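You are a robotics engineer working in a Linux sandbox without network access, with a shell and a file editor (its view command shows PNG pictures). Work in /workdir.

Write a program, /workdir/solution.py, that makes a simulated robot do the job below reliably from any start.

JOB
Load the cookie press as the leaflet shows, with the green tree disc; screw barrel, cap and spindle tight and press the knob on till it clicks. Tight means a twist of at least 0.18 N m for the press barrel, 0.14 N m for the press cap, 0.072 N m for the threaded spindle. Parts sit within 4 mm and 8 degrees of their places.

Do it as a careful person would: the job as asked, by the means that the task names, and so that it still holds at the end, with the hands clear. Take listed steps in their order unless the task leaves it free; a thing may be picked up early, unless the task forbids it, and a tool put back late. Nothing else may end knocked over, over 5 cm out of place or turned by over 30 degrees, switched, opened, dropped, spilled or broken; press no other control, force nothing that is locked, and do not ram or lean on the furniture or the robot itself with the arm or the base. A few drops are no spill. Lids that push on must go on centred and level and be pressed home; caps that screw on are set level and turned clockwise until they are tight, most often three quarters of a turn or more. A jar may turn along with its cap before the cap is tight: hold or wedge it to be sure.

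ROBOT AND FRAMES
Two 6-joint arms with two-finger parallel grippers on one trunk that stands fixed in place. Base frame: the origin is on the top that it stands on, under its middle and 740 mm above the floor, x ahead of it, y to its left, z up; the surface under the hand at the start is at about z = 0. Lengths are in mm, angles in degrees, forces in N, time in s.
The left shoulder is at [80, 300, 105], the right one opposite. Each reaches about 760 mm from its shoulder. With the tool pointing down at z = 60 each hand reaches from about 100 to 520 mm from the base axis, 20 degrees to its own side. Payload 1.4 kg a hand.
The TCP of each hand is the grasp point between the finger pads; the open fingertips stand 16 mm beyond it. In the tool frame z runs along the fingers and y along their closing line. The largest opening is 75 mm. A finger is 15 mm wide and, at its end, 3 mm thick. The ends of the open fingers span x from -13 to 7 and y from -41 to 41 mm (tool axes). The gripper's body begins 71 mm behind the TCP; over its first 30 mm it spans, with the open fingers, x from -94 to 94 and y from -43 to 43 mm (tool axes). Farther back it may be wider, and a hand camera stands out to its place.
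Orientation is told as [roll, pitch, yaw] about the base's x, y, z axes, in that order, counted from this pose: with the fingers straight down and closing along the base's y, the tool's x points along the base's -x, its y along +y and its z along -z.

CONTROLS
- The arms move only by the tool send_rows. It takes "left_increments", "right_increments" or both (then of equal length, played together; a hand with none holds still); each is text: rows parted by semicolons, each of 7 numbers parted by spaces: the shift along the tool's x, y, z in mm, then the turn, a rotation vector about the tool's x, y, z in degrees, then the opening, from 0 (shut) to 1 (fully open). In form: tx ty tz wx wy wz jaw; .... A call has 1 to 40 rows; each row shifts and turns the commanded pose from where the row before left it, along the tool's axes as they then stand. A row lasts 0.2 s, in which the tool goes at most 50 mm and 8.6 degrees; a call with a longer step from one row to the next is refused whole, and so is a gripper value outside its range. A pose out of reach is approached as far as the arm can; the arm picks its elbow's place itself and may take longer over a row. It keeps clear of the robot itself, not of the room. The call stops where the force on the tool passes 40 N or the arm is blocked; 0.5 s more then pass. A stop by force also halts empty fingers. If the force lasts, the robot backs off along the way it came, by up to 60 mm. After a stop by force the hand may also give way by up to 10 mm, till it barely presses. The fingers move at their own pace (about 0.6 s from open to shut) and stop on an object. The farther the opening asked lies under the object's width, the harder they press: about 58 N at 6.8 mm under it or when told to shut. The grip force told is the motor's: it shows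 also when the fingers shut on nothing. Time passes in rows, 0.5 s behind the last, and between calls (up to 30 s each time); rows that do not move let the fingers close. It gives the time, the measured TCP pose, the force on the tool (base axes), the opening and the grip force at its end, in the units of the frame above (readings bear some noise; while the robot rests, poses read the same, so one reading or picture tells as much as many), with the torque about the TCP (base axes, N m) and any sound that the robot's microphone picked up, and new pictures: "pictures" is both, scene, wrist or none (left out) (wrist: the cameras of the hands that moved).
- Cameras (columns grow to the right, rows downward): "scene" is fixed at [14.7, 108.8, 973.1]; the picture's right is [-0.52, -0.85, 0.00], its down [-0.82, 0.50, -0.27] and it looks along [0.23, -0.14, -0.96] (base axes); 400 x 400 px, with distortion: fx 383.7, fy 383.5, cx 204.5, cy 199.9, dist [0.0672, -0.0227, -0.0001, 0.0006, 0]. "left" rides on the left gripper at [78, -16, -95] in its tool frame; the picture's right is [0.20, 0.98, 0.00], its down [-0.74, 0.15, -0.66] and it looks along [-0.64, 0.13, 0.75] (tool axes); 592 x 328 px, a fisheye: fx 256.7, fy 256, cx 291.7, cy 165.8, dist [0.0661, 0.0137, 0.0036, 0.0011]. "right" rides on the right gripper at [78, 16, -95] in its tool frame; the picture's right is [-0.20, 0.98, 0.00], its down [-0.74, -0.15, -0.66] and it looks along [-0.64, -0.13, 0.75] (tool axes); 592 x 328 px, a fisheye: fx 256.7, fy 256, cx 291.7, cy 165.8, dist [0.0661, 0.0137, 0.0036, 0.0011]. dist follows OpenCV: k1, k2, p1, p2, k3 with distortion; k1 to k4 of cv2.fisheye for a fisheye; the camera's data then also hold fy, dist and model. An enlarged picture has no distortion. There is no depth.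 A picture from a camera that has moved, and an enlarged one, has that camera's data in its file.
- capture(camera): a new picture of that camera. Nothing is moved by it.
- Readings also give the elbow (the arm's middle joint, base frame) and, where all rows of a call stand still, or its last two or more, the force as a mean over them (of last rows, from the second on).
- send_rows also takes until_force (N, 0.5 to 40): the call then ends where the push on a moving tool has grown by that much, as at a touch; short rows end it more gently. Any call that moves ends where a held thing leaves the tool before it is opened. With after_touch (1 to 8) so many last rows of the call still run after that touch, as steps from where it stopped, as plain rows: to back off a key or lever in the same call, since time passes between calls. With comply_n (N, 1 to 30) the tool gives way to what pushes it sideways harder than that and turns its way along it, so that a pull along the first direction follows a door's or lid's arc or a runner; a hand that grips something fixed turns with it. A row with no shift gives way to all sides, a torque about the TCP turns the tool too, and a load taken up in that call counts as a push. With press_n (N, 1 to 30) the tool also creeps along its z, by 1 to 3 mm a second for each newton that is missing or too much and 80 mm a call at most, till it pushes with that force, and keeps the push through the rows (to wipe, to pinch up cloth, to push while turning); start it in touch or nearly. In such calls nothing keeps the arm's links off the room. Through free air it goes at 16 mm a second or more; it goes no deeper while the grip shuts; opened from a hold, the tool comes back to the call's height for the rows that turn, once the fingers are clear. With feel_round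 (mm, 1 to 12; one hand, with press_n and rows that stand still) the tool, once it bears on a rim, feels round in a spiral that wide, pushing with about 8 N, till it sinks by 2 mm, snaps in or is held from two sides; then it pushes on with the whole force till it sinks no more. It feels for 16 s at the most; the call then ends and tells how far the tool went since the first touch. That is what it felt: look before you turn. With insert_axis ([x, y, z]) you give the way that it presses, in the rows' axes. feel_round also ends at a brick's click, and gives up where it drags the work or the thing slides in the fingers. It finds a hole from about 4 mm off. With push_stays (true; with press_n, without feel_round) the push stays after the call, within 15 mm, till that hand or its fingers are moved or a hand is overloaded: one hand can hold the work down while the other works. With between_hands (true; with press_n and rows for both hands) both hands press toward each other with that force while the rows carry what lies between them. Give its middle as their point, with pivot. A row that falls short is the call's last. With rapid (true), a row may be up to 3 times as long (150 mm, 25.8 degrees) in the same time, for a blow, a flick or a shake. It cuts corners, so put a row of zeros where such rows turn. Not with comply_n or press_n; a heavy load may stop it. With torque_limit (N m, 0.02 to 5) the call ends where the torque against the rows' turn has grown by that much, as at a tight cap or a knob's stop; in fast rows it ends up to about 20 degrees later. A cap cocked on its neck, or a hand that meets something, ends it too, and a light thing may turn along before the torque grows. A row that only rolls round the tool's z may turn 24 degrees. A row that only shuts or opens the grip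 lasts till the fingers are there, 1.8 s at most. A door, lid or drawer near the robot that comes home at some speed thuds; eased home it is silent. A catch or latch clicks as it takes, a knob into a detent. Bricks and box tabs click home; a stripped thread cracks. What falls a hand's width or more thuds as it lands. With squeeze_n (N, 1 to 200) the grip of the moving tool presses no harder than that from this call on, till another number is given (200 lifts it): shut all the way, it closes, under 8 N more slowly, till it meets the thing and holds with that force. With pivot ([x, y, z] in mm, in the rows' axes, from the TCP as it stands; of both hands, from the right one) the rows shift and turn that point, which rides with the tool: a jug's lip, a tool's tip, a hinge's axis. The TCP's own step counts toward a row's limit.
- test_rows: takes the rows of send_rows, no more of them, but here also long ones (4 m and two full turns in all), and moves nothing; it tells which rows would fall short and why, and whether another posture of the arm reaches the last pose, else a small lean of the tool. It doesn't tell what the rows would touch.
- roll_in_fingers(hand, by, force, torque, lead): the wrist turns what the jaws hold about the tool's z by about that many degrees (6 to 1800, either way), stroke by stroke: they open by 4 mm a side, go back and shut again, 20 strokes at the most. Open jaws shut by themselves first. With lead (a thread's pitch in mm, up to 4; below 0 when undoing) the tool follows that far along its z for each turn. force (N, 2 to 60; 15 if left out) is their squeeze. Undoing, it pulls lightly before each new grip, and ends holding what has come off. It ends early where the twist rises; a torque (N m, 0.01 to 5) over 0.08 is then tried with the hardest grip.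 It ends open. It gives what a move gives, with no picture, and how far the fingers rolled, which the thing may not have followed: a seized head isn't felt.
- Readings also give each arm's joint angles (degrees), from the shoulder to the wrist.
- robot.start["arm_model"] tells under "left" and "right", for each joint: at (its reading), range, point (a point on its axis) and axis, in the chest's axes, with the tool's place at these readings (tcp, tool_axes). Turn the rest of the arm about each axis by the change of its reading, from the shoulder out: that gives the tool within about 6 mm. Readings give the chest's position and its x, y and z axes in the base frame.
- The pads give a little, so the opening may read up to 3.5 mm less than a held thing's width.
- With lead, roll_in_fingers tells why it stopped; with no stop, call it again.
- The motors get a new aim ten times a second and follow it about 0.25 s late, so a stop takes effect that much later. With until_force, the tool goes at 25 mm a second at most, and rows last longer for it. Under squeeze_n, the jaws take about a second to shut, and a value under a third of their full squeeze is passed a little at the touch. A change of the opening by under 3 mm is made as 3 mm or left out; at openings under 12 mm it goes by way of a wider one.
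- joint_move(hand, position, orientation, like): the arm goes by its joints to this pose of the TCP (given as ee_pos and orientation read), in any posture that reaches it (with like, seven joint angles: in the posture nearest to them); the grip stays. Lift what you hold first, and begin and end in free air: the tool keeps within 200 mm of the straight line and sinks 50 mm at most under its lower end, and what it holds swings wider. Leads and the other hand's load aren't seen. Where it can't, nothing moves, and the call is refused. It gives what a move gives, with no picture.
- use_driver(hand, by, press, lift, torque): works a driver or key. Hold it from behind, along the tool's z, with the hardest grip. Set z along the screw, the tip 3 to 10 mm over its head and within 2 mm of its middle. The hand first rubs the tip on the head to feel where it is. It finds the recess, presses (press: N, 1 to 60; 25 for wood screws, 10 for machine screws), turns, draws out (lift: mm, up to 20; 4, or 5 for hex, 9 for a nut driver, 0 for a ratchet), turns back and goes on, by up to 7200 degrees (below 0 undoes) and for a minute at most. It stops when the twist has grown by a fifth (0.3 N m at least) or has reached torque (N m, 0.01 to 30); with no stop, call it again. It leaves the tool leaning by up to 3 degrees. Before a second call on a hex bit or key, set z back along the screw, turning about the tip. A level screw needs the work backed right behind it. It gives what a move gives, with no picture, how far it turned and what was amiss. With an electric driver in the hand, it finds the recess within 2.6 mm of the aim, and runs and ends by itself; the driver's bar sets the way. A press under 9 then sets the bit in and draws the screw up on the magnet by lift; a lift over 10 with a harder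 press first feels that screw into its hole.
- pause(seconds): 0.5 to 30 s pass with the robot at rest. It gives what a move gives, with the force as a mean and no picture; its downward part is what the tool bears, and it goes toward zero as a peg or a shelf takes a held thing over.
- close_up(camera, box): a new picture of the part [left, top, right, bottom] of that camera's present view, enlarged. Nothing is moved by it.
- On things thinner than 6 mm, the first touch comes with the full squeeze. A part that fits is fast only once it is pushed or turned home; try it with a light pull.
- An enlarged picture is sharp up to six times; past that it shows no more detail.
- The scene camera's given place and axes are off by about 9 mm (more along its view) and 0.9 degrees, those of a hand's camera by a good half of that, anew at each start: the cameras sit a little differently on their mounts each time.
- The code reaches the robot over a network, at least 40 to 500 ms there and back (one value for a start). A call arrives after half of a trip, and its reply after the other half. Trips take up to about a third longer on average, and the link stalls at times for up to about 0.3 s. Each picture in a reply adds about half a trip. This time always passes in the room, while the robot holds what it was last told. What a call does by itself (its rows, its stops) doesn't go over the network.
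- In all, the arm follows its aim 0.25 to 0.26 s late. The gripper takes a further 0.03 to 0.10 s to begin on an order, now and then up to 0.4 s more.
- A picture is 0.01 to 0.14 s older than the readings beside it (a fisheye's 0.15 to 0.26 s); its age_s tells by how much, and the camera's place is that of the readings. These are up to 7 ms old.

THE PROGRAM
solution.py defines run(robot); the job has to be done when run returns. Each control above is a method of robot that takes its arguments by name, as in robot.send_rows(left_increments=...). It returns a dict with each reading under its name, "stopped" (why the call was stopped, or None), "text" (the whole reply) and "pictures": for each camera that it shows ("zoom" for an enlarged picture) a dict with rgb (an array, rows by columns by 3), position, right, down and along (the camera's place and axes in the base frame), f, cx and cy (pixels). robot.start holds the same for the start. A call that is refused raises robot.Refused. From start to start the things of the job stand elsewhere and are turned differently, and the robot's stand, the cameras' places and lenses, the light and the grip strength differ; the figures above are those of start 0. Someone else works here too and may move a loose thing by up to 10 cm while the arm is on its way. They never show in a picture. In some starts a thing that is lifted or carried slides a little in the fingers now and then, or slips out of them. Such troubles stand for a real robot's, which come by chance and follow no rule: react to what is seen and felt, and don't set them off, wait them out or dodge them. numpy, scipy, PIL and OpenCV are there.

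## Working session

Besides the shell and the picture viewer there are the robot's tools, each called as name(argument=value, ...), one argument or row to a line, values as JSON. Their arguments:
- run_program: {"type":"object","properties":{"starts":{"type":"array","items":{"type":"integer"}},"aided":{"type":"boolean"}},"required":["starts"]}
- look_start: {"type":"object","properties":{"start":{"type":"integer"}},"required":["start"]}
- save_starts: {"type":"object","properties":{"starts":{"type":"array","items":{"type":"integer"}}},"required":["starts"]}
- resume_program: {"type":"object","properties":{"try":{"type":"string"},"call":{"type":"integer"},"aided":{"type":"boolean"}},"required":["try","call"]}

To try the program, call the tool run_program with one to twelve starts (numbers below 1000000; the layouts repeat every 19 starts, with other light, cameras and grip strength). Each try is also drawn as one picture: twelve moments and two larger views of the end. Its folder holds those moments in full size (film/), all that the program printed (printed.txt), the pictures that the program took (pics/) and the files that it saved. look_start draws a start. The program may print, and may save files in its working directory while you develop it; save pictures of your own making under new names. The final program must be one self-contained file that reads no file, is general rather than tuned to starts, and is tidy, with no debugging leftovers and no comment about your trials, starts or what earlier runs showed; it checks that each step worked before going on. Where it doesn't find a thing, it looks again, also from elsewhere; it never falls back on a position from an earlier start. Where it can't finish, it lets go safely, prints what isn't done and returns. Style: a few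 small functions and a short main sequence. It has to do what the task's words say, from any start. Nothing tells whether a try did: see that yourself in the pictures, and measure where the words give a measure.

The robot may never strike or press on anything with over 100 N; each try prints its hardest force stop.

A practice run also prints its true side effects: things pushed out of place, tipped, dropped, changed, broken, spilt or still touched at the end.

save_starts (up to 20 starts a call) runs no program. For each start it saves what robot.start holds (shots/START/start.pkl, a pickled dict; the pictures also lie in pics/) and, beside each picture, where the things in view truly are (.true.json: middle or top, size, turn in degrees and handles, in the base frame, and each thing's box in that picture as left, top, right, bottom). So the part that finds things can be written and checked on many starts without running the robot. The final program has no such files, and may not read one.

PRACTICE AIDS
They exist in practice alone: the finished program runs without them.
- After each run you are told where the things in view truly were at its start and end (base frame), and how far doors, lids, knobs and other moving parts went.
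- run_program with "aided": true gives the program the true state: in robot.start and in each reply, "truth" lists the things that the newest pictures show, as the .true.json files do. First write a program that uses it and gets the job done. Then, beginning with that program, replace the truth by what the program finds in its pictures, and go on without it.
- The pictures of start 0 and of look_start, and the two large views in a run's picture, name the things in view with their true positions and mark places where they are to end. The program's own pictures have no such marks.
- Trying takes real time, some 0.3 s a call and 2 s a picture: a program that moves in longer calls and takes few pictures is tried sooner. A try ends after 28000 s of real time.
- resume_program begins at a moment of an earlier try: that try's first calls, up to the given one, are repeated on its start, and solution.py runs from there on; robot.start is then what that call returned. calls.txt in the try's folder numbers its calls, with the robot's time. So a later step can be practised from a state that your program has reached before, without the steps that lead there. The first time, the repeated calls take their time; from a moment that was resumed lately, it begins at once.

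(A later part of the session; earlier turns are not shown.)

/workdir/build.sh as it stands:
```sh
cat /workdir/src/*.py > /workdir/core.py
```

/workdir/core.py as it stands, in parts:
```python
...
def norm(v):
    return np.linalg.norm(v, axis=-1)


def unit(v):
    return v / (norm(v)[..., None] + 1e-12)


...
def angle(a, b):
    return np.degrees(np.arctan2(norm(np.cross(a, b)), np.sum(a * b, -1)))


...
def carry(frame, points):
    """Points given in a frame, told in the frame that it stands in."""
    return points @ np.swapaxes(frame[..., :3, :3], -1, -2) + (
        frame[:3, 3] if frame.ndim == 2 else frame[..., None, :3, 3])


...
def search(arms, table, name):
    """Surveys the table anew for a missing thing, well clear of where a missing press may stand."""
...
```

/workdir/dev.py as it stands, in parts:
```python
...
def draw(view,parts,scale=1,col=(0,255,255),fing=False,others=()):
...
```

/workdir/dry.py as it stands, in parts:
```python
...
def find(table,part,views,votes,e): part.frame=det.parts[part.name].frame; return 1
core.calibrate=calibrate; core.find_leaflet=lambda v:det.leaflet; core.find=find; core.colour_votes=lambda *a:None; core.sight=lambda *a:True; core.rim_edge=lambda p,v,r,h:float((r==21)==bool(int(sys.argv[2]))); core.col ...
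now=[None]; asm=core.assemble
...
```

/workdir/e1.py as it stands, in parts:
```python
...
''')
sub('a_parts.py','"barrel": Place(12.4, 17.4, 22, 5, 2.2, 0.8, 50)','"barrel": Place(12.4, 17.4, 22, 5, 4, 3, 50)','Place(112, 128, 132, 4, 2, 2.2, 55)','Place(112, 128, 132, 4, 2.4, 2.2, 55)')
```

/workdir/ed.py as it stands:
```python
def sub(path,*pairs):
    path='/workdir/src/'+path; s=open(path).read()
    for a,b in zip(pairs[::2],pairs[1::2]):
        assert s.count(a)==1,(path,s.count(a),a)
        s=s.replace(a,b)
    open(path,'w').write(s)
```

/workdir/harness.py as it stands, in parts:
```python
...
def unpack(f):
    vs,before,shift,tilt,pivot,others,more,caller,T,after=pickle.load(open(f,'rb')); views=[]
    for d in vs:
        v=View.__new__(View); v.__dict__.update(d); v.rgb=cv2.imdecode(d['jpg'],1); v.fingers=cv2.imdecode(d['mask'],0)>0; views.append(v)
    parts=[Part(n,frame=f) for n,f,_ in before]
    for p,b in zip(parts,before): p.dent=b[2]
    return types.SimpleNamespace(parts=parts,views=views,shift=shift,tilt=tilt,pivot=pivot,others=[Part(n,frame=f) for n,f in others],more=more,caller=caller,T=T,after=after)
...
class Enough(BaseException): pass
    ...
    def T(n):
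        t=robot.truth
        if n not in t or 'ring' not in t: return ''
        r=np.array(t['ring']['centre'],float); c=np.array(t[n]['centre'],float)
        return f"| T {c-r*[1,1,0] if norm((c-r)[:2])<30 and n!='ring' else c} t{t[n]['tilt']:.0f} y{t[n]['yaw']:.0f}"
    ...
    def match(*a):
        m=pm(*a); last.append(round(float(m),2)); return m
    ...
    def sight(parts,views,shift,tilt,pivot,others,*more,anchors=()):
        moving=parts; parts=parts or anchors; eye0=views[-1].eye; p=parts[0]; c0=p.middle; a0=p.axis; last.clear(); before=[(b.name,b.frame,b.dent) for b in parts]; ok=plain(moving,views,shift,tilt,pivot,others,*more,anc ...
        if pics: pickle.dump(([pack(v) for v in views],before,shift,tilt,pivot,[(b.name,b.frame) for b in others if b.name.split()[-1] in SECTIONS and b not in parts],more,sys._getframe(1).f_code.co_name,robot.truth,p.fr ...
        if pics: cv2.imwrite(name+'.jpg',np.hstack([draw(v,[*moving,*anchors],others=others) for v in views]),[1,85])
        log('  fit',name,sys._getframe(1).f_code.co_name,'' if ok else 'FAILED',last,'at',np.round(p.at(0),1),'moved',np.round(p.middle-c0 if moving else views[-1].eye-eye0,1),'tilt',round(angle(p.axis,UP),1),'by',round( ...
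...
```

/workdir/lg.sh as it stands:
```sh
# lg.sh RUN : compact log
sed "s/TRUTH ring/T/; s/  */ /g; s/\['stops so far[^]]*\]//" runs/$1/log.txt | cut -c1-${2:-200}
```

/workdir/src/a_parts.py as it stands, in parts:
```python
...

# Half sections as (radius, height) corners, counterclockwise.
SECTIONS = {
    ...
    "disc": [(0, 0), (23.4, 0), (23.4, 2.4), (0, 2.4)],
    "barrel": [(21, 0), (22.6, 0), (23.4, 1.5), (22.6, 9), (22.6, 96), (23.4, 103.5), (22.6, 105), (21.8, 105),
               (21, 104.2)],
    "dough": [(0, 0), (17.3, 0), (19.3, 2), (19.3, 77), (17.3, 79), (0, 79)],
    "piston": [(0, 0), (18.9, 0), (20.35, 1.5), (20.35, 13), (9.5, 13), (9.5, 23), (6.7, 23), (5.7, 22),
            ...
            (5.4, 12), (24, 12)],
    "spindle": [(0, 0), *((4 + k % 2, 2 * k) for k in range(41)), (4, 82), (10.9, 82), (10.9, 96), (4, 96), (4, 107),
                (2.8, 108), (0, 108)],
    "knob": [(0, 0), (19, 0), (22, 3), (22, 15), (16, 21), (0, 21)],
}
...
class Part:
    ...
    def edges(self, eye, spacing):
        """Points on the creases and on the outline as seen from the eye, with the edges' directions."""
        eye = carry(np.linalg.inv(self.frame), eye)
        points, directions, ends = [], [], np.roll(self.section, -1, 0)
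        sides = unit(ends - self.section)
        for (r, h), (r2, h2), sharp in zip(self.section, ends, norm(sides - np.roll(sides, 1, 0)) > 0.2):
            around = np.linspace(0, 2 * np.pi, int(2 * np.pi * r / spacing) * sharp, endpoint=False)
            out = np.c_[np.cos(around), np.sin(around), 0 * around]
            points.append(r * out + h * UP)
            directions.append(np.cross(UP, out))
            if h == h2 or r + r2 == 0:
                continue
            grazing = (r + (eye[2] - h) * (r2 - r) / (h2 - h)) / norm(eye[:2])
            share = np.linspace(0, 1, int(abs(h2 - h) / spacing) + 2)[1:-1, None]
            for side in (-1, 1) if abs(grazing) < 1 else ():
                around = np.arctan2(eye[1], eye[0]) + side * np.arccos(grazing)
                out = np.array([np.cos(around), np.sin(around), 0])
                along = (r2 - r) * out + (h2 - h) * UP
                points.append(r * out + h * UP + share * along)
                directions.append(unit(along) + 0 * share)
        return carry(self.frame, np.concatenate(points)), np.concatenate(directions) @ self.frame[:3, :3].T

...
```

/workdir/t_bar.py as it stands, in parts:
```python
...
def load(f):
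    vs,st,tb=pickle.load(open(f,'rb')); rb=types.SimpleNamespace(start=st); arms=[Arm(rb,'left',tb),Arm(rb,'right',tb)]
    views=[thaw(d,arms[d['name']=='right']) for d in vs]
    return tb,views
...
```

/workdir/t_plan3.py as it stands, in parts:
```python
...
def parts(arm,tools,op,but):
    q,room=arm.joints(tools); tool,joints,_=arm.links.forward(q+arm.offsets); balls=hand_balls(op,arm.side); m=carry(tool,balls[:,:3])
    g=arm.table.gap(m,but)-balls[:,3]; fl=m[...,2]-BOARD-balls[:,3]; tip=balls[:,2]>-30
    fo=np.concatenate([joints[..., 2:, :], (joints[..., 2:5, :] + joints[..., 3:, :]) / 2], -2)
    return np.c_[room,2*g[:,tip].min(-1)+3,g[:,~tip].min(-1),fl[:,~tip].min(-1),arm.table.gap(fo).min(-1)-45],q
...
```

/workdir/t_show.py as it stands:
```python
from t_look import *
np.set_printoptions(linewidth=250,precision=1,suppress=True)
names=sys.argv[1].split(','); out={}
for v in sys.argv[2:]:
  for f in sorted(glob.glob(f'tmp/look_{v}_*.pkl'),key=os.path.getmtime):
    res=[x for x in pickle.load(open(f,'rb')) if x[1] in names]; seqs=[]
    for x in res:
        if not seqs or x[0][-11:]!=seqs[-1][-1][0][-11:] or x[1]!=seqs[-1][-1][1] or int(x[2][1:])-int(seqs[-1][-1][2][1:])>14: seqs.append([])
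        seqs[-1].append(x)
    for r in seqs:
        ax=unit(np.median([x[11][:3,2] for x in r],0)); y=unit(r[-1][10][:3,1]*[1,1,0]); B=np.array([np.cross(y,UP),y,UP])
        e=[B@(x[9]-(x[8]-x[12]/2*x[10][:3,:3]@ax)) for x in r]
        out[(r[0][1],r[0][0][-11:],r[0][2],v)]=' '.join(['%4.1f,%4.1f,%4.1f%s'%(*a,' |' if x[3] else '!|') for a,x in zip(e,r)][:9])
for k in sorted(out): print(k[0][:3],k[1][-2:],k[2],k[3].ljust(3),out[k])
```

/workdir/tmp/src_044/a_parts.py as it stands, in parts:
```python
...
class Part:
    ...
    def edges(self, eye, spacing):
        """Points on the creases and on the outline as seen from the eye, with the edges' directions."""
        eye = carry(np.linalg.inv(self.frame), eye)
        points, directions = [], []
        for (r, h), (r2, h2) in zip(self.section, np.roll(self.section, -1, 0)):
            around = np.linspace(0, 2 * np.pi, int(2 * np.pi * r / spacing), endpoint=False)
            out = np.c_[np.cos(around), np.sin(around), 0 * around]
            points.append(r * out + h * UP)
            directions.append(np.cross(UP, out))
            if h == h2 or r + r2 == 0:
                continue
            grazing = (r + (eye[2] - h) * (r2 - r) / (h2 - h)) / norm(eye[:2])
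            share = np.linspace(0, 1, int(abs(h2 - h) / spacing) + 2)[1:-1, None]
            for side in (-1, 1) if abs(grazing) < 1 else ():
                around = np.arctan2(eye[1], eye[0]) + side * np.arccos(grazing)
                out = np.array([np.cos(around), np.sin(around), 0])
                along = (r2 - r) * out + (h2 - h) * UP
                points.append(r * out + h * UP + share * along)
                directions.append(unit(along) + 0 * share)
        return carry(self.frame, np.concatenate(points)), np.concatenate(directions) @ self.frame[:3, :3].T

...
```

```bash
cd /workdir; sh lg.sh 033_start48 400 | grep -E "chart|barrel find_near|MOVED" | cut -c1-330 | head -5; cat > t_plain.py <<'E'
"""replay logged single-view fits with the present models: match values by caller"""
from harness import *
import multiprocessing as mp,re
def one(f):
    d=unpack(f)
    if d.caller in('register','align') or len(d.views)>1: return None
    run=os.path.dirname(f); line=next(l for l in open(run+'/log.txt') if os.path.basename(f)[:-4] in l); was='FAILED' not in line; old=max(eval(re.search(r'\[[^\]]*\]',line).group(0)))
    ok=sight(d.parts,d.views,d.shift,d.tilt,d.pivot,d.others,*d.more); p=d.parts[0]
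    return p.name,d.caller,was,ok,old,match(d.parts,d.views,d.others,3),norm(p.at(0)-d.after[:3,3]),(p.at(0)-d.after[:3,3])@p.axis,f
if __name__=='__main__':
    fs=sorted(sum([glob.glob(f'runs/{r}/f*_{n}.pkl') for r in sys.argv[2:] for n in sys.argv[1].split(',')],[]))
    R=[r for r in mp.Pool(2).map(one,fs,4) if r]; pickle.dump(R,open('tmp/plain.pkl','wb'))
    for key in sorted({r[:3] for r in R}):
        r=[x for x in R if x[:3]==key]; P=lambda k:np.round(np.percentile([x[k] for x in r],[0,10,50,90,100]),2)
        print(key,len(r),'ok',sum(x[3] for x in r),'old',P(4),'new',P(5),'moved',P(6),'axial',P(7))
E
export OMP_NUM_THREADS=1; time python t_plain.py spindle,barrel '044_*'
```

```text
<< chart disc [235. 101. 28.] t1 cross disc [236. 38. 28.] t1 star disc [234. 162. 28.] t1 knob [ 185. -303. 22.] t2 cap [ 337. -242. 24.] t2 ring [231. -89. 15.] t0 dough [335. 146. 52.] t0 barrel [345. 188. 32.] t87 piston [ 252. -245. 23.] t0 spindle [ 329. -308. 64.] t0
** MOVED barrel 46 [350.0, 79.0, 32.0] [335.0, 64.0, 32.0] 90
 fit f074_021_barrel find_near FAILED [0.17, 0.21] at [397.2 190.4 34.6] moved [0. 0. 0.] tilt 93.2 by 0.0 | T [335. 64. 32.] t90 y-136
 fit f074_022_barrel find_near FAILED [0.21, 0.24] at [393.1 208.2 34.5] moved [0. 0. 0.] tilt 93.0 by 0.0 | T [335. 64. 32.] t90 y-136
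 fit f074_023_barrel find_near FAILED [0.18, 0.27] at [394.4 199.3 18.9] moved [0. 0. 0.] tilt 75.9 by 0.0 | T [335. 64. 32.] t90 y-136
('barrel', 'find_near', False) 39 ok 1 old [0.14 0.16 0.21 0.27 0.3 ] new [0.1  0.12 0.13 0.17 0.32] moved [0.   0.   0.   0.   9.08] axial [-3.54  0.    0.    0.    0.  ]
('barrel', 'find_near', True) 31 ok 31 old [0.31 0.34 0.39 0.45 0.49] new [0.31 0.32 0.38 0.46 0.5 ] moved [0.09 0.15 0.6  3.83 8.04] axial [-3.47 -1.69 -0.01  0.26  0.91]
('barrel', 'follow', True) 45 ok 45 old [0.39 0.41 0.45 0.49 0.5 ] new [0.4  0.41 0.45 0.51 0.53] moved [0.06 0.13 0.47 2.75 4.94] axial [-1.83 -0.94  0.01  0.5   1.45]
('barrel', 'measure_load', True) 12 ok 12 old [0.31 0.36 0.4  0.45 0.45] new [0.36 0.37 0.41 0.44 0.46] moved [0.17 0.26 0.58 2.01 3.05] axial [-0.74 -0.49 -0.09  0.15  1.96]
('spindle', 'find_near', False) 35 ok 0 old [0.09 0.11 0.14 0.23 0.3 ] new [0.09 0.1  0.12 0.17 0.19] moved [0. 0. 0. 0. 0.] axial [0. 0. 0. 0. 0.]
('spindle', 'find_near', True) 13 ok 13 old [0.39 0.4  0.46 0.51 0.53] new [0.38 0.38 0.42 0.49 0.51] moved [0.42 0.43 1.33 2.24 2.92] axial [-0.57 -0.41 -0.04  0.4   0.54]
('spindle', 'follow', True) 104 ok 104 old [0.43 0.45 0.48 0.51 0.54] new [0.38 0.43 0.49 0.57 0.58] moved [0.12 0.72 1.07 1.61 2.27] axial [-0.82 -0.4  -0.21  0.13  0.47]
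('spindle', 'measure_load', True) 7 ok 7 old [0.45 0.47 0.48 0.5  0.51] new [0.46 0.46 0.49 0.52 0.53] moved [1.   1.05 1.14 1.33 1.38] axial [-0.12 -0.11 -0.04  0.01  0.02]
real	2m40.493s
user	4m18.528s
sys	0m0.967s
```

```bash
cd /workdir; cat > t_cmp.py <<'E'
from harness import *
R=pickle.load(open('tmp/plain.pkl','rb')); R=sorted([r for r in R if r[0]==sys.argv[1] and r[3]],key=lambda r:-r[6])[:int(sys.argv[2])]; ims=[]
for r in R:
    d=unpack(r[-1]); p=d.parts[0]; f0=p.frame; sight(d.parts,d.views,d.shift,d.tilt,d.pivot,d.others,*d.more); new=p.frame; a=draw(d.views[0],[p],others=d.others); m=p.middle
    p.frame=d.after; b=draw(d.views[0],[p],others=d.others); ims.append(np.hstack([b,a])); T=d.T.get(p.name,{})
    print(r[-1][5:],r[1],np.round(r[4:8],2),'old',np.round(p.middle,1),round(angle(p.axis,UP),1),'new',np.round(m,1),round(angle(new[:3,2],UP),1),'start',np.round(carry(f0,52.5*UP),1),T.get('centre'),T.get('tilt'))
cv2.imwrite('tmp/m.png',cv2.resize(np.vstack([np.hstack(ims[i:i+2]) for i in range(0,len(ims),2)]),None,fx=0.62,fy=0.62,interpolation=cv2.INTER_AREA))
E
export OMP_NUM_THREADS=1; python t_cmp.py barrel 8
```

```text
044_start76/f154_049_barrel.pkl find_near [ 0.29  0.32  9.08 -3.54] old [196.9 230.7  20.1] 110.0 new [201.4 227.   20.6] 106.1 start [196.9 230.7  20.1] [382.0, 75.0, 24.0] 90
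044_start75/f183_077_barrel.pkl find_near [ 0.43  0.4   8.04 -3.47] old [ 219.5 -125.7   47. ] 80.5 new [ 222.  -127.1   42.3] 77.8 start [ 220.9 -134.9   39.1] [221.0, -132.0, 40.0] 100
044_start71/f081_025_barrel.pkl find_near [ 0.38  0.36  5.1  -2.69] old [235.  190.3  33.2] 90.5 new [235.8 187.7  30.2] 89.0 start [235.4 190.8  28.3] [249.0, 183.0, 32.0] 90
044_start68/f177_067_barrel.pkl follow [ 0.46  0.41  4.94 -1.74] old [223.   -5.8  71.2] 1.9 new [225.8  -4.   69.5] 0.6 start [223.7  -8.3  70.3] [228.0, 1.0, 67.0] 0
044_start66/f075_021_barrel.pkl find_near [ 0.42  0.42  4.27 -1.69] old [257.3 154.7  34.5] 90.7 new [259.5 154.7  32.5] 89.2 start [258.6 155.4  33.6] [267.0, 150.0, 32.0] 90
044_start70/f165_063_barrel.pkl follow [ 0.44  0.42  4.09 -1.02] old [257.4 -28.7  68. ] 2.1 new [259.8 -27.5  66.9] 1.0 start [258.2 -29.7  68.2] [264.0, -28.0, 67.0] 0
044_start76/f234_063_barrel.pkl find_near [ 0.39  0.36  3.83 -1.39] old [388.8  67.7  22.7] 90.6 new [389.   69.   20.4] 89.3 start [387.1  66.9  16.4] [382.0, 75.0, 24.0] 90
044_start68/f205_071_barrel.pkl follow [ 0.46  0.44  3.58 -1.05] old [215.4 -14.7  69. ] 1.5 new [217.2 -13.4  67.9] 0.6 start [218.8 -13.3  69.7] [220.0, -8.0, 65.0] 0
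```

View /workdir/tmp/m.png

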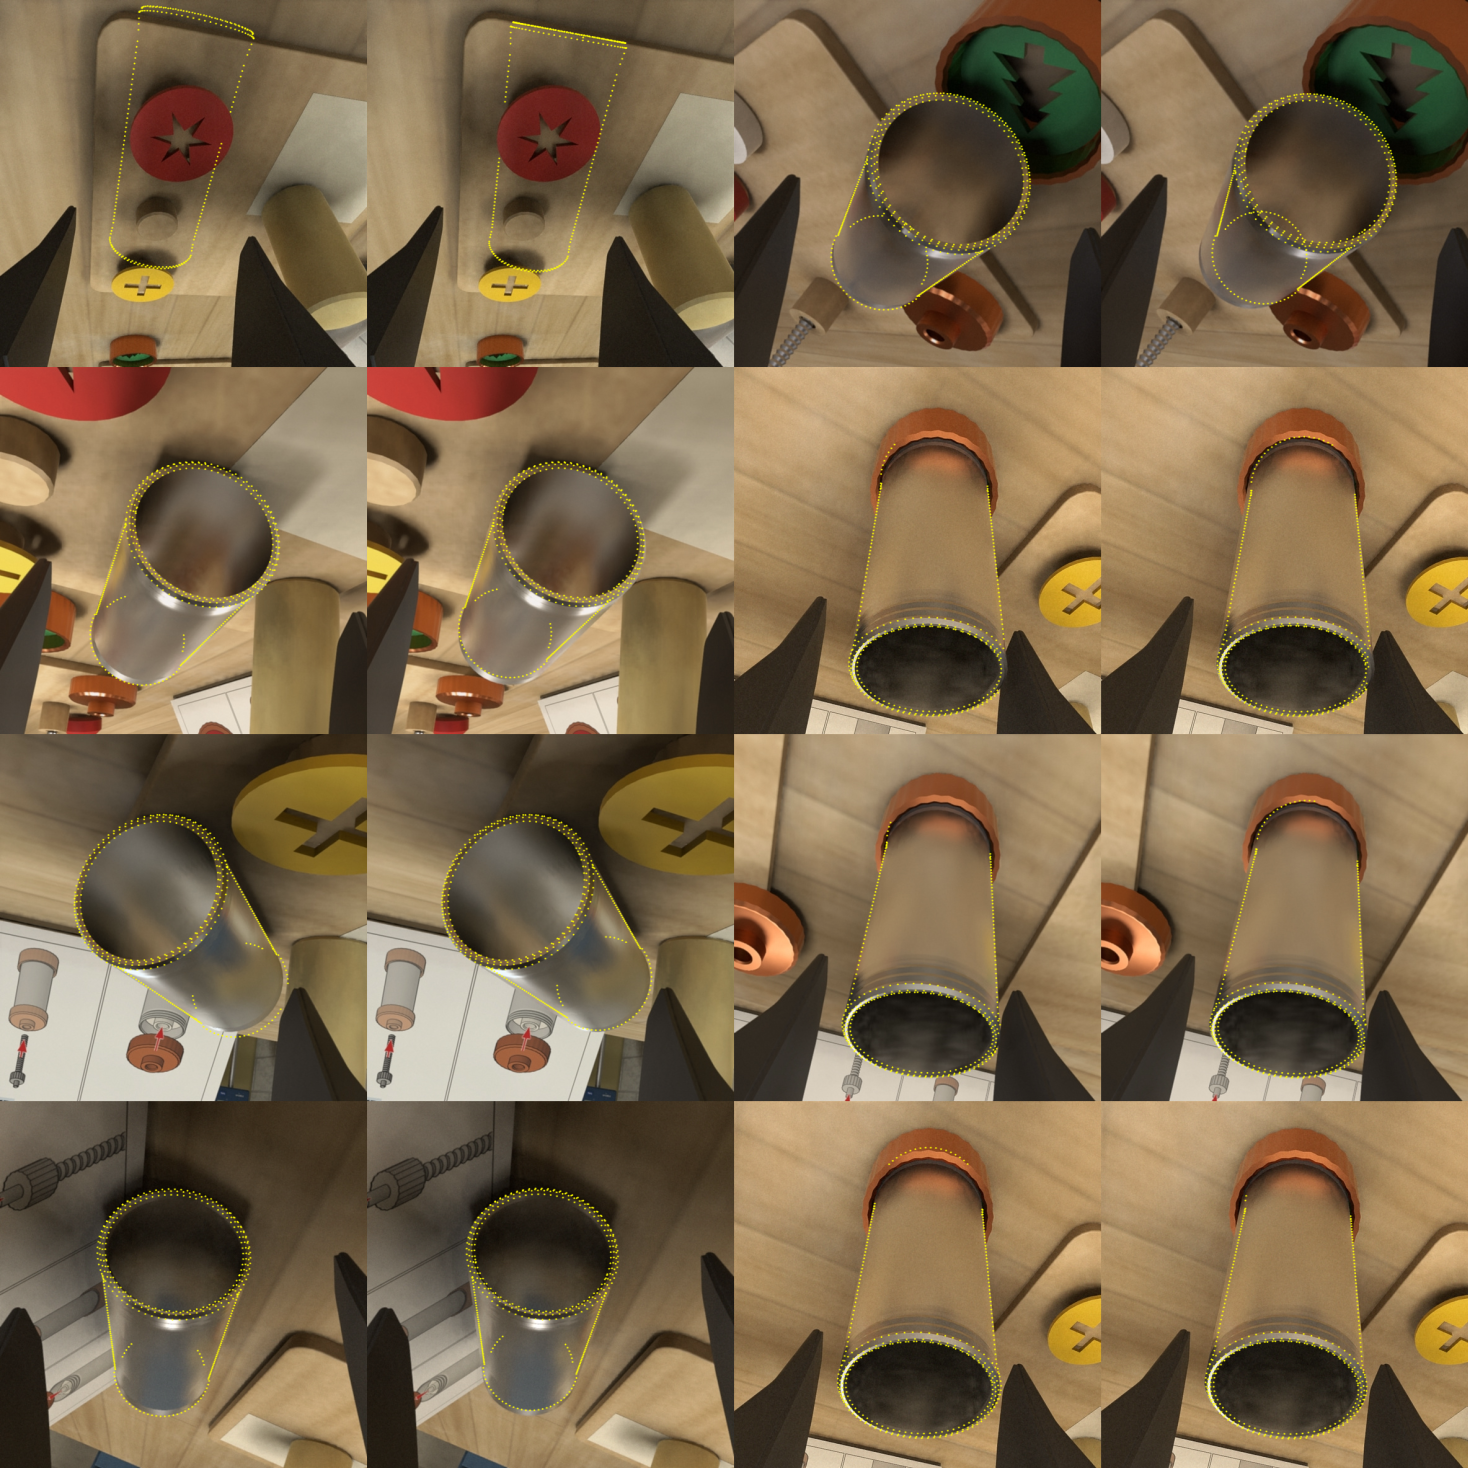

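```bash
cd /workdir; export OMP_NUM_THREADS=1; sed -i 's/ > 0.2):/ > 0.0):/' core.py; python t_plain.py barrel '044_*'; sh build.sh; python - <<'E'
from harness import *
ims=[]
for f in ['runs/044_start76/f305_087_barrel.pkl','runs/044_start68/f177_067_barrel.pkl']:
    pass
fs=sorted(glob.glob('runs/044_start76/f2[89]*_barrel.pkl')); print(fs[:4])
d=unpack(fs[0]); p=d.parts[0]; p.frame=d.after
im=draw(d.views[0],[p],scale=3,others=d.others); raw=cv2.resize(d.views[0].rgb[...,::-1],None,fx=3,fy=3,interpolation=cv2.INTER_CUBIC)
d2=unpack('runs/044_start68/f177_067_barrel.pkl'); raw2=cv2.resize(d2.views[0].rgb[...,::-1],None,fx=3,fy=3,interpolation=cv2.INTER_CUBIC)
cv2.imwrite('tmp/m.png',np.vstack([np.hstack([raw[:500,450:1250],im[:500,450:1250]]),raw2[1100:1776,100:1700]]))
E
```

```text
('barrel', 'find_near', False) 39 ok 0 old [0.14 0.16 0.21 0.27 0.3 ] new [0.11 0.12 0.14 0.16 0.18] moved [0. 0. 0. 0. 0.] axial [0. 0. 0. 0. 0.]
('barrel', 'find_near', True) 31 ok 31 old [0.31 0.34 0.39 0.45 0.49] new [0.31 0.33 0.39 0.43 0.49] moved [0.02 0.05 0.15 1.93 4.56] axial [-1.89 -0.78 -0.01  0.13  0.42]
('barrel', 'follow', True) 45 ok 45 old [0.39 0.41 0.45 0.49 0.5 ] new [0.39 0.4  0.45 0.49 0.5 ] moved [0.02 0.05 0.11 1.24 3.82] axial [-1.53 -0.36 -0.03  0.06  0.39]
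('barrel', 'measure_load', True) 12 ok 12 old [0.31 0.36 0.4  0.45 0.45] new [0.34 0.35 0.39 0.45 0.46] moved [0.06 0.09 0.3  1.29 2.86] axial [-1.3  -0.66 -0.05  0.04  0.28]
['runs/044_start76/f281_078_barrel.pkl', 'runs/044_start76/f281_079_barrel.pkl', 'runs/044_start76/f287_082_barrel.pkl', 'runs/044_start76/f287_083_barrel.pkl']
```

View /workdir/tmp/m.png

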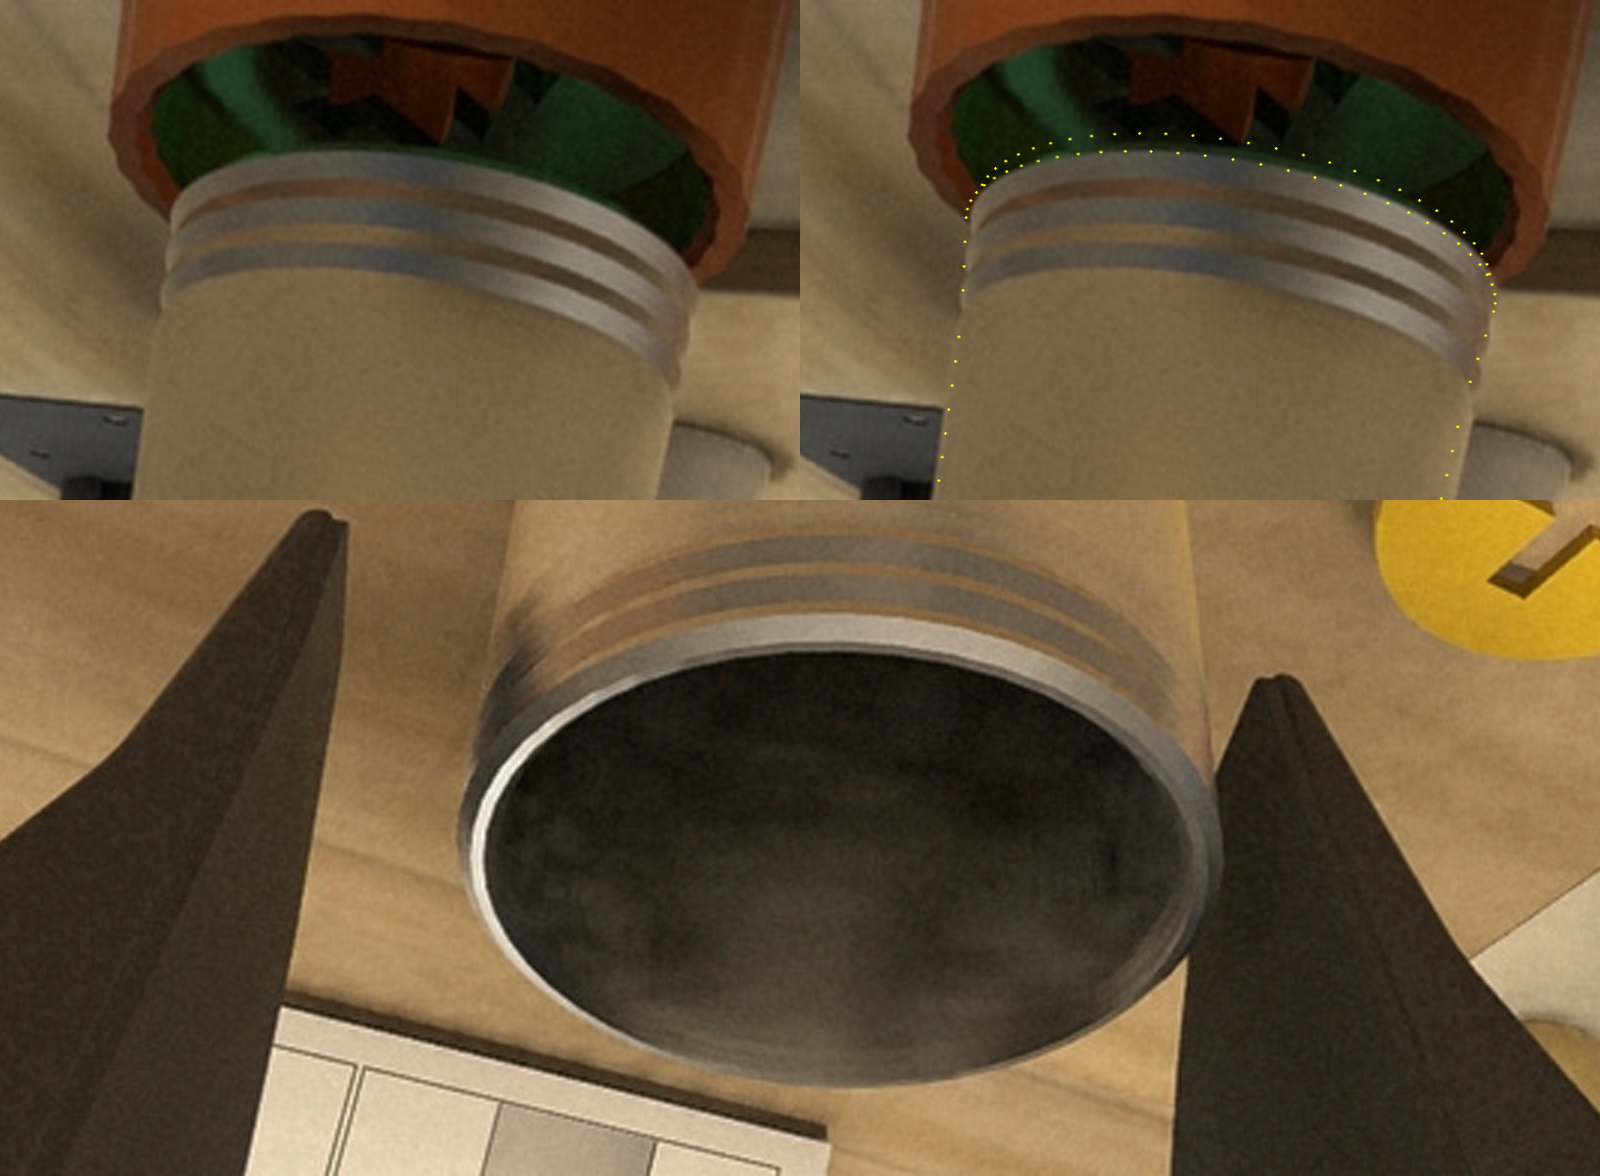

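```bash
cd /workdir; export OMP_NUM_THREADS=1; python - <<'E'
from ed import sub
sub('a_parts.py','''        points, directions, ends = [], [], np.roll(self.section, -1, 0)
        sides = unit(ends - self.section)
        for (r, h), (r2, h2), sharp in zip(self.section, ends, norm(sides - np.roll(sides, 1, 0)) > 0.2):
            around = np.linspace(0, 2 * np.pi, int(2 * np.pi * r / spacing) * sharp, endpoint=False)
''','''        points, directions = [], []
        for (r, h), (r2, h2) in zip(self.section, np.roll(self.section, -1, 0)):
            around = np.linspace(0, 2 * np.pi, int(2 * np.pi * r / spacing), endpoint=False)
''','''    "barrel": [(21, 0), (22.6, 0), (23.4, 1.5), (22.6, 9), (22.6, 96), (23.4, 103.5), (22.6, 105), (21.8, 105),
               (21, 104.2)],
''','''    "barrel": [(21, 0), *ridges(22.6, 23.4, 0, 9, 3), *ridges(22.6, 23.4, 96, 105, 3), (21.8, 105), (21, 104.2)],
''','''    "spindle": [(0, 0), *((4 + k % 2, 2 * k) for k in range(41)), (4, 82), (10.9, 82), (10.9, 96), (4, 96), (4, 107),
                (2.8, 108), (0, 108)],
''','''    "spindle": [(0, 0), *ridges(4, 5, 0, 80, 4), (4, 82), (10.9, 82), (10.9, 96), (4, 96), (4, 107), (2.8, 108),
                (0, 108)],
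''','''# Half sections as''','''def ridges(root, crest, start, end, lead):
    """The corners of a thread's section between two heights."""
    return [((root, crest)[k % 2], height) for k, height in enumerate(np.arange(start, end + 1, lead / 2))]


# Half sections as''')
E
sh build.sh; python t_plain.py barrel '044_*'; python t_look.py new barrel '044_*';  python t_show.py barrel new; python t_cmp.py barrel 8
```

```text
('barrel', 'find_near', False) 39 ok 0 old [0.14 0.16 0.21 0.27 0.3 ] new [0.12 0.14 0.15 0.17 0.18] moved [0. 0. 0. 0. 0.] axial [0. 0. 0. 0. 0.]
('barrel', 'find_near', True) 31 ok 30 old [0.31 0.34 0.39 0.45 0.49] new [0.21 0.31 0.36 0.42 0.44] moved [0.1  0.33 1.06 3.37 4.2 ] axial [-2.58 -1.19 -0.05  0.19  0.74]
('barrel', 'follow', True) 45 ok 45 old [0.39 0.41 0.45 0.49 0.5 ] new [0.34 0.35 0.4  0.44 0.47] moved [0.12 0.42 1.35 2.54 3.77] axial [-1.25 -0.84 -0.37 -0.02  1.03]
('barrel', 'measure_load', True) 12 ok 12 old [0.31 0.36 0.4  0.45 0.45] new [0.32 0.35 0.38 0.44 0.45] moved [0.15 0.19 0.89 2.43 4.02] axial [-1.68 -1.26  0.02  0.08  0.38]
barrel 60 fail 0 lat mean 1.54 p90 2.40 max 3.20 scatter 0.54 z -1.04 sd 0.67 scatter 0.29 worst 75f105:1.3 66f119:1.2 68f131:1.0 69f075:1.0 68f106:1.0 75f093:1.0
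bar 66 f106 new  1.0, 0.9,-1.5 |  0.6, 1.2,-2.1 |  1.3, 2.3,-2.0 |  1.1, 1.6,-1.9 |  0.0,-1.4,-0.7 |
bar 68 f106 new  2.5, 1.6,-2.1 |  1.2, 2.5,-2.0 |  1.1, 1.2,-2.6 |  1.5, 1.9,-2.6 |  0.8, 1.3,-2.1 |  1.7, 2.2,-2.5 |  1.4, 2.9,-2.6 |
bar 69 f075 new  2.1, 0.4,-0.2 |  1.8,-0.6,-0.6 |  1.7,-0.8,-0.4 |  1.7,-0.2,-0.8 |  1.8,-0.6, 0.1 |
bar 70 f097 new -0.7, 1.4,-0.7 | -0.1, 1.6,-0.3 | -0.6, 1.0,-0.4 | -1.3, 1.5,-0.6 | -0.6, 1.0,-0.1 | -1.3, 0.8,-0.3 | -0.9, 0.4,-0.8 |
bar 71 f154 new  1.9, 0.2,-1.4 |  1.6, 0.3,-0.8 |  1.6,-0.4,-0.8 |  1.8, 0.0,-1.3 |  1.5, 0.4,-1.1 |  1.2, 0.7,-0.9 |  1.2, 0.4,-1.4 |  0.8, 0.8,-1.0 |
bar 75 f086 new  0.6, 0.5,-1.2 |  1.6, 0.4,-1.3 |  1.0,-0.4,-1.2 |  1.5,-0.6,-1.2 |  0.7, 0.5,-0.6 | -0.1, 0.1,-0.5 |  0.3, 0.5,-1.0 |  0.4, 0.5,-0.8 |
bar 75 f201 new  1.2, 1.2,-1.1 |  0.9, 0.5,-1.1 |  0.7, 0.3,-0.6 |  0.7, 1.3,-0.8 |  1.2, 0.5,-1.6 |
bar 76 f268 new -0.8, 1.1,-1.3 |  0.1, 1.6,-0.5 |  0.3, 0.6,-0.5 | -0.3, 1.2,-0.4 | -0.6, 0.5,-1.0 | -0.5, 0.8,-0.9 | -0.2, 0.9,-0.5 | -0.6, 1.1,-0.9 |
bar 79 f082 new  2.1, 1.1,-1.7 |  1.5, 0.6,-0.6 |  1.2, 1.1,-0.8 |  1.8, 0.8,-1.2 |  1.0, 0.5,-0.4 |  1.5, 0.6,-0.6 |  1.8, 0.8, 0.1 |
044_start76/f150_048_barrel.pkl find_near [ 0.32  0.3   4.2  -0.05] old [196.9 230.7  20.1] 70.0 new [194.7 230.9  20.2] 69.5 start [198.  227.4  22.8] [382.0, 75.0, 24.0] 90
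044_start76/f245_065_barrel.pkl measure_load [0.4  0.36 4.02 0.09] old [392.2  67.   72.2] 91.5 new [393.6  66.9  71.5] 89.5 start [388.3  66.7  76. ] [384.0, 75.0, 72.0] 89
044_start68/f177_067_barrel.pkl follow [ 0.46  0.36  3.77 -1.25] old [223.   -5.8  71.2] 1.9 new [225.3  -4.6  69.9] 0.8 start [223.7  -8.3  70.3] [228.0, 1.0, 67.0] 0
044_start76/f313_102_barrel.pkl find_near [ 0.49  0.38  3.39 -1.03] old [194.9 -50.6  71.6] 1.2 new [195.3 -53.2  70.6] 1.0 start [194.9 -53.6  70.9] [189.0, -48.0, 69.0] 0
044_start70/f137_058_barrel.pkl find_near [ 0.45  0.36  3.37 -0.98] old [257.7 -25.8  71.7] 1.2 new [257.5 -28.4  70.7] 1.0 start [256.7 -28.9  70.8] [264.0, -27.0, 69.0] 0
044_start76/f238_064_barrel.pkl find_near [0.37 0.33 3.32 0.74] old [386.8  68.1  26. ] 92.1 new [387.9  67.3  24.9] 90.7 start [388.8  67.7  22.7] [382.0, 75.0, 24.0] 90
044_start70/f165_063_barrel.pkl follow [0.44 0.37 2.96 0.93] old [257.4 -28.7  68. ] 2.1 new [258.6 -28.2  68.9] 0.5 start [258.2 -29.7  68.2] [264.0, -28.0, 67.0] 0
044_start68/f146_062_barrel.pkl find_near [ 0.42  0.35  2.89 -0.41] old [222.2  -6.1  73.5] 1.9 new [224.1  -6.7  73. ] 1.1 start [222.8  -6.7  75.1] [228.0, 2.0, 69.0] 0
```

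View /workdir/tmp/m.png

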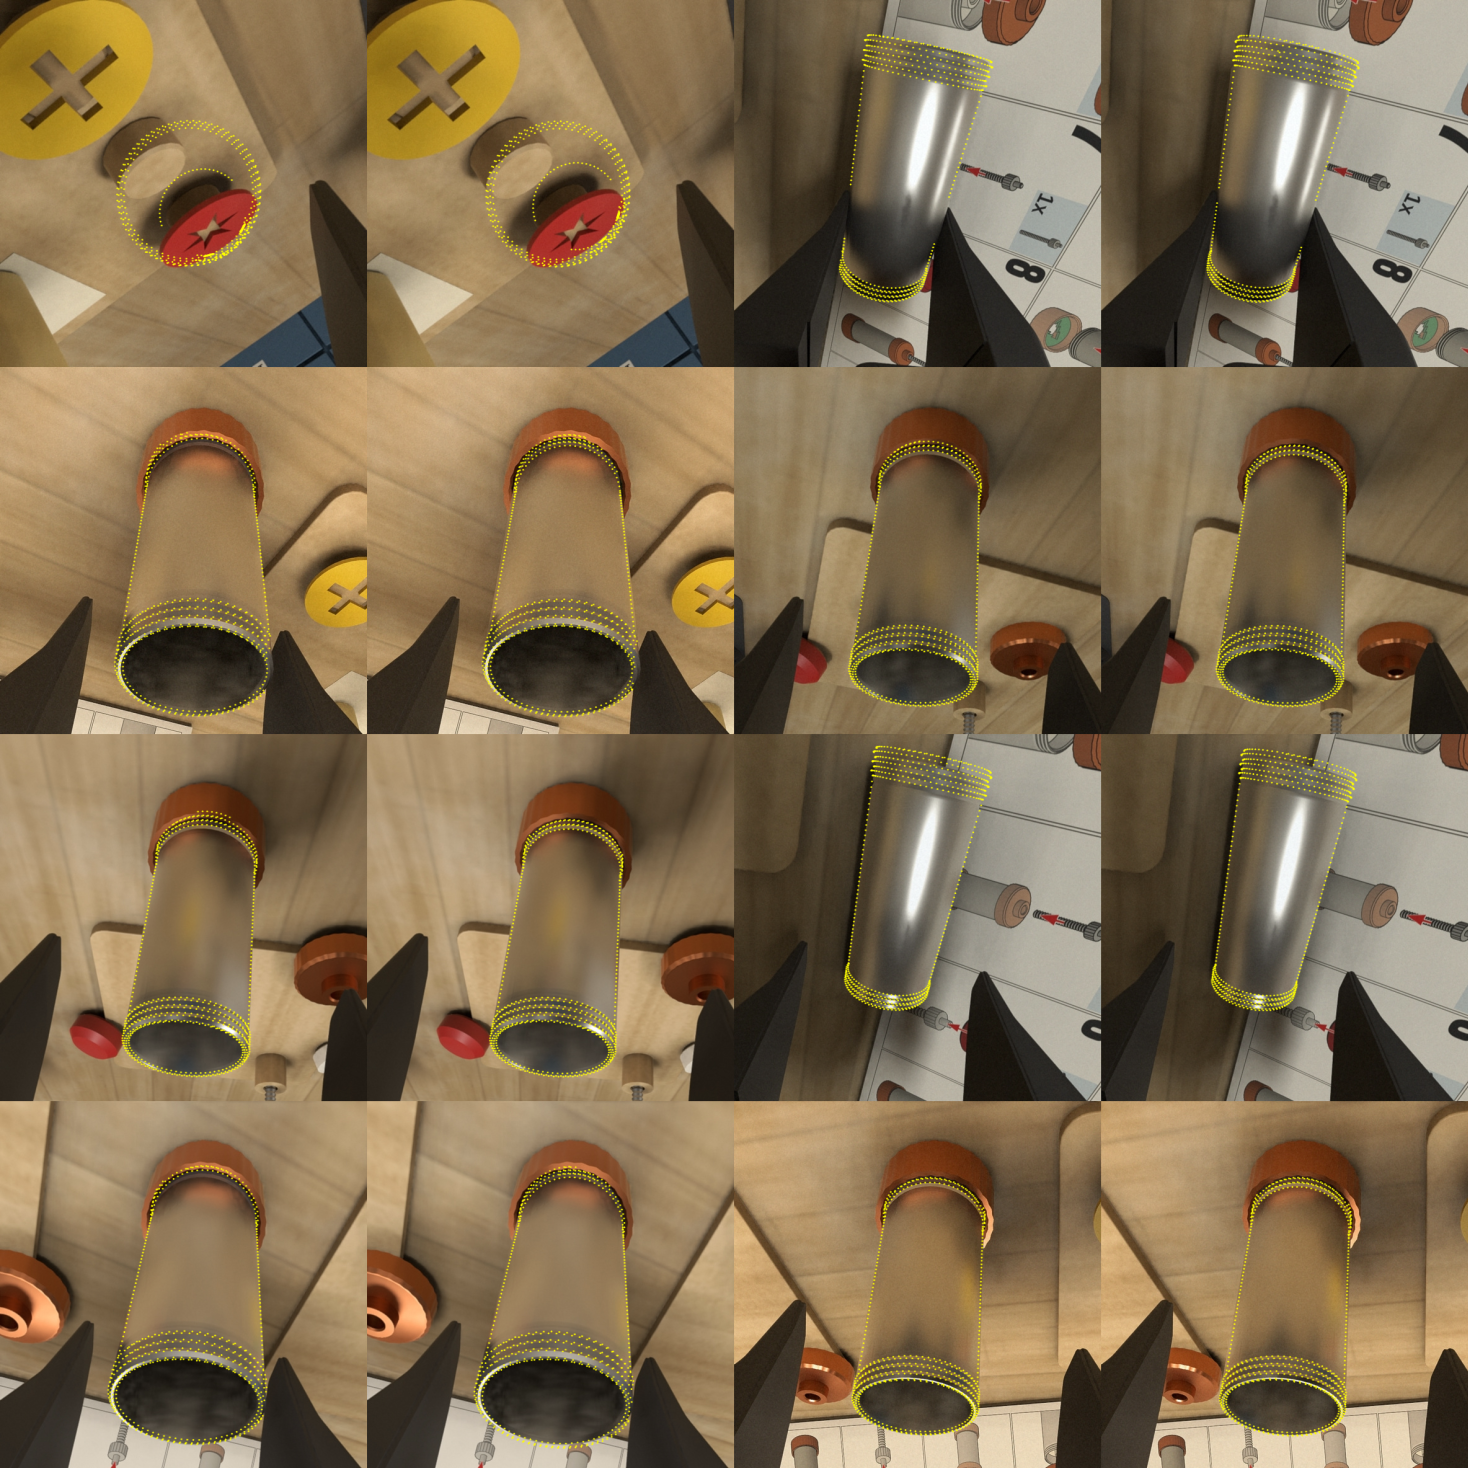

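```bash
cd /workdir; export OMP_NUM_THREADS=1; python - <<'E'
from ed import sub
sub('a_parts.py','''    "barrel": [(21, 0), *ridges(22.6, 23.4, 0, 9, 3), *ridges(22.6, 23.4, 96, 105, 3), (21.8, 105), (21, 104.2)],
''','''    "barrel": [(21, 0), (22.6, 0), (23.4, 1.5), (22.6, 9), (22.6, 96), (23.4, 103.5), (22.6, 105), (21.8, 105),
               (21, 104.2)],
''','''    "spindle": [(0, 0), *ridges(4, 5, 0, 80, 4), (4, 82), (10.9, 82), (10.9, 96), (4, 96), (4, 107), (2.8, 108),
                (0, 108)],
''','''    "spindle": [(0, 0), *((4 + k % 2, 2 * k) for k in range(41)), (4, 82), (10.9, 82), (10.9, 96), (4, 96), (4, 107),
                (2.8, 108), (0, 108)],
''','''def ridges(root, crest, start, end, lead):
    """The corners of a thread's section between two heights."""
    return [((root, crest)[k % 2], height) for k, height in enumerate(np.arange(start, end + 1, lead / 2))]


''','')
E
sh build.sh; python t_look.py new barrel '044_*' 035_start69;  python t_show.py barrel new; timeout 200 python dry.py 3 1 | tail -5
```

```text
barrel 113 fail 0 lat mean 1.57 p90 2.37 max 3.77 scatter 0.75 z -0.69 sd 0.50 scatter 0.43 worst 69f231:3.2 69f118:2.4 70f097:1.9 70f116:1.6 69f240:1.6 69f075:1.5
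bar 69 f118 new  2.6, 1.2, 1.0 |  1.7,-0.5,-0.8 |  2.2,-0.1,-1.1 |  1.9,-0.6,-1.3 |  2.1,-0.2,-1.1 |  2.1,-0.8,-0.3 |  0.4,-1.3,-1.2 |  0.3,-1.2,-0.8 |  0.3,-0.9,-0.6 |
bar 66 f106 new  1.3, 1.1,-1.4 |  0.3,-0.0,-0.9 |  0.6, 0.0,-0.4 |  0.4,-0.7,-0.1 | -0.0,-1.4,-0.6 |
bar 68 f106 new  2.2, 0.2,-1.0 |  1.9, 0.4,-1.1 |  1.1,-0.3,-1.6 |  1.2, 0.4,-1.6 |  1.4, 0.2,-1.5 |  1.1,-0.7,-0.6 |  2.0,-0.1,-1.2 |
bar 69 f075 new  2.3, 0.7, 0.2 |  2.0,-0.8,-0.5 |  2.1,-1.0,-0.5 |  1.9,-0.1,-0.8 |  1.1,-0.6, 0.0 |
bar 70 f097 new -1.9, 0.2,-1.6 | -1.0, 1.9,-0.2 | -0.8, 2.4, 0.6 | -1.4, 3.5, 0.7 | -1.1, 2.1, 0.6 | -2.0, 1.2, 0.2 | -0.5, 0.5,-1.1 |
bar 71 f154 new  1.8, 0.2,-1.3 |  1.4, 0.2,-0.6 |  1.7, 0.1,-0.5 |  1.7, 0.3,-0.9 |  1.4, 0.4,-0.9 |  1.4, 1.0,-0.6 |  1.4, 0.8,-1.3 |  0.8, 1.2,-0.3 |
bar 75 f086 new  1.2,-0.6,-1.8 |  1.7,-0.2,-1.6 |  1.1,-0.9,-1.5 |  0.8, 0.2,-0.6 |  0.9, 0.4,-0.6 |  0.1,-0.3,-0.7 |  0.2, 0.6,-0.8 |  0.4, 0.6,-0.9 |
bar 75 f201 new  1.3, 1.0,-1.0 |  0.9, 0.6,-1.0 |  0.8, 0.4,-0.4 |  0.8, 1.2,-0.6 |  1.8, 1.0,-1.5 |
bar 76 f268 new -1.0, 1.0,-1.3 |  0.0, 1.3,-0.5 |  0.5, 0.5,-0.4 | -0.2, 1.1,-0.3 | -0.4, 0.3,-0.8 | -0.3, 0.7,-0.7 |  0.1, 0.8,-0.4 |  1.1, 0.3,-0.2 |
bar 79 f082 new  1.6, 0.8,-1.0 |  1.1, 0.4,-0.2 |  0.8, 0.9,-0.6 |  1.3, 0.8,-1.0 |  0.6, 0.1,-0.1 |  1.0, 0.4,-0.4 |  1.0, 0.8, 0.0 |
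Stopped: <lambda>() got an unexpected keyword argument 'anchors'. Not done: disc, barrel, dough, piston, cap, spindle, knob.
3 39 calls 74 s cpu 2 views 16 l16.0/12 | |
```

```bash
cd /workdir; grep -n "lambda" dry.py | cut -c1-200; sed -i 's/core.sight=lambda \*a:/core.sight=lambda *a,**k:/' dry.py; export OMP_NUM_THREADS=1; (timeout 250 python dry.py 3 1 | tail -5) & timeout 250 python dry.py 9 1 | tail -5; wait; cat solution.py
```

```text
22:core.calibrate=calibrate; core.find_leaflet=lambda v:det.leaflet; core.find=find; core.colour_votes=lambda *a:None; core.sight=lambda *a:True; core.rim_edge=lambda p,v,r,h:float((r==21)==bool(int(s
25:core.assemble=assemble; core.last_twists=lambda p:np.zeros(2); core.is_tight=lambda p:len(p.twists)>2 and now[0].at(0)[2]-now[1].press[0].at(0)[2]-PLACES[now[0].name].seat<0.3
The barrel is tight: it took 0.00 N m.
The cap is tight: it took 0.00 N m.
The spindle is tight: it took 0.00 N m.
The press is loaded, tight and has its knob on.
3 642 calls 1104 s cpu 65 views 16 l16.0/12 r14.5/-55 r14.5/-55 r12.5/125 r12.5/125 r15.8/12 r15.5/12 r16.0/30 r14.3/35 | r12:150 r12:150 r30:84 | r264/69/22/5 l258/53/21/12 l247/68/25/6 l322/66/26/0 l275/66/26/6 l300/65/26/36 l277/68/21/6
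The barrel is tight: it took 0.00 N m.
The cap is tight: it took 0.00 N m.
The spindle is tight: it took 0.00 N m.
The press is loaded, tight and has its knob on.
9 659 calls 1118 s cpu 76 views 16 l16.0/12 l1.6/-65 l16.0/-100A l9.3/70 l14.0/-65 l14.5/-55 l14.5/-55 l14.5/-55 l14.5/-55 r14.5/-55 l14.0/-65 l15.9/20 r15.5/20 r16.0/12 r16.0/30 r13.7/35 | l12:150 r12:132 r36:90 | r264/78/21/58 r258/52/25/23 r294/74/26/20 l278/76/26/25 l280/76/24/37 l254/76/26/43 l278/68/17/24
import sys; sys.path.insert(0,'/workdir')
from harness import *
LIMIT[0]=5
def run(robot): dev_run(robot)
```

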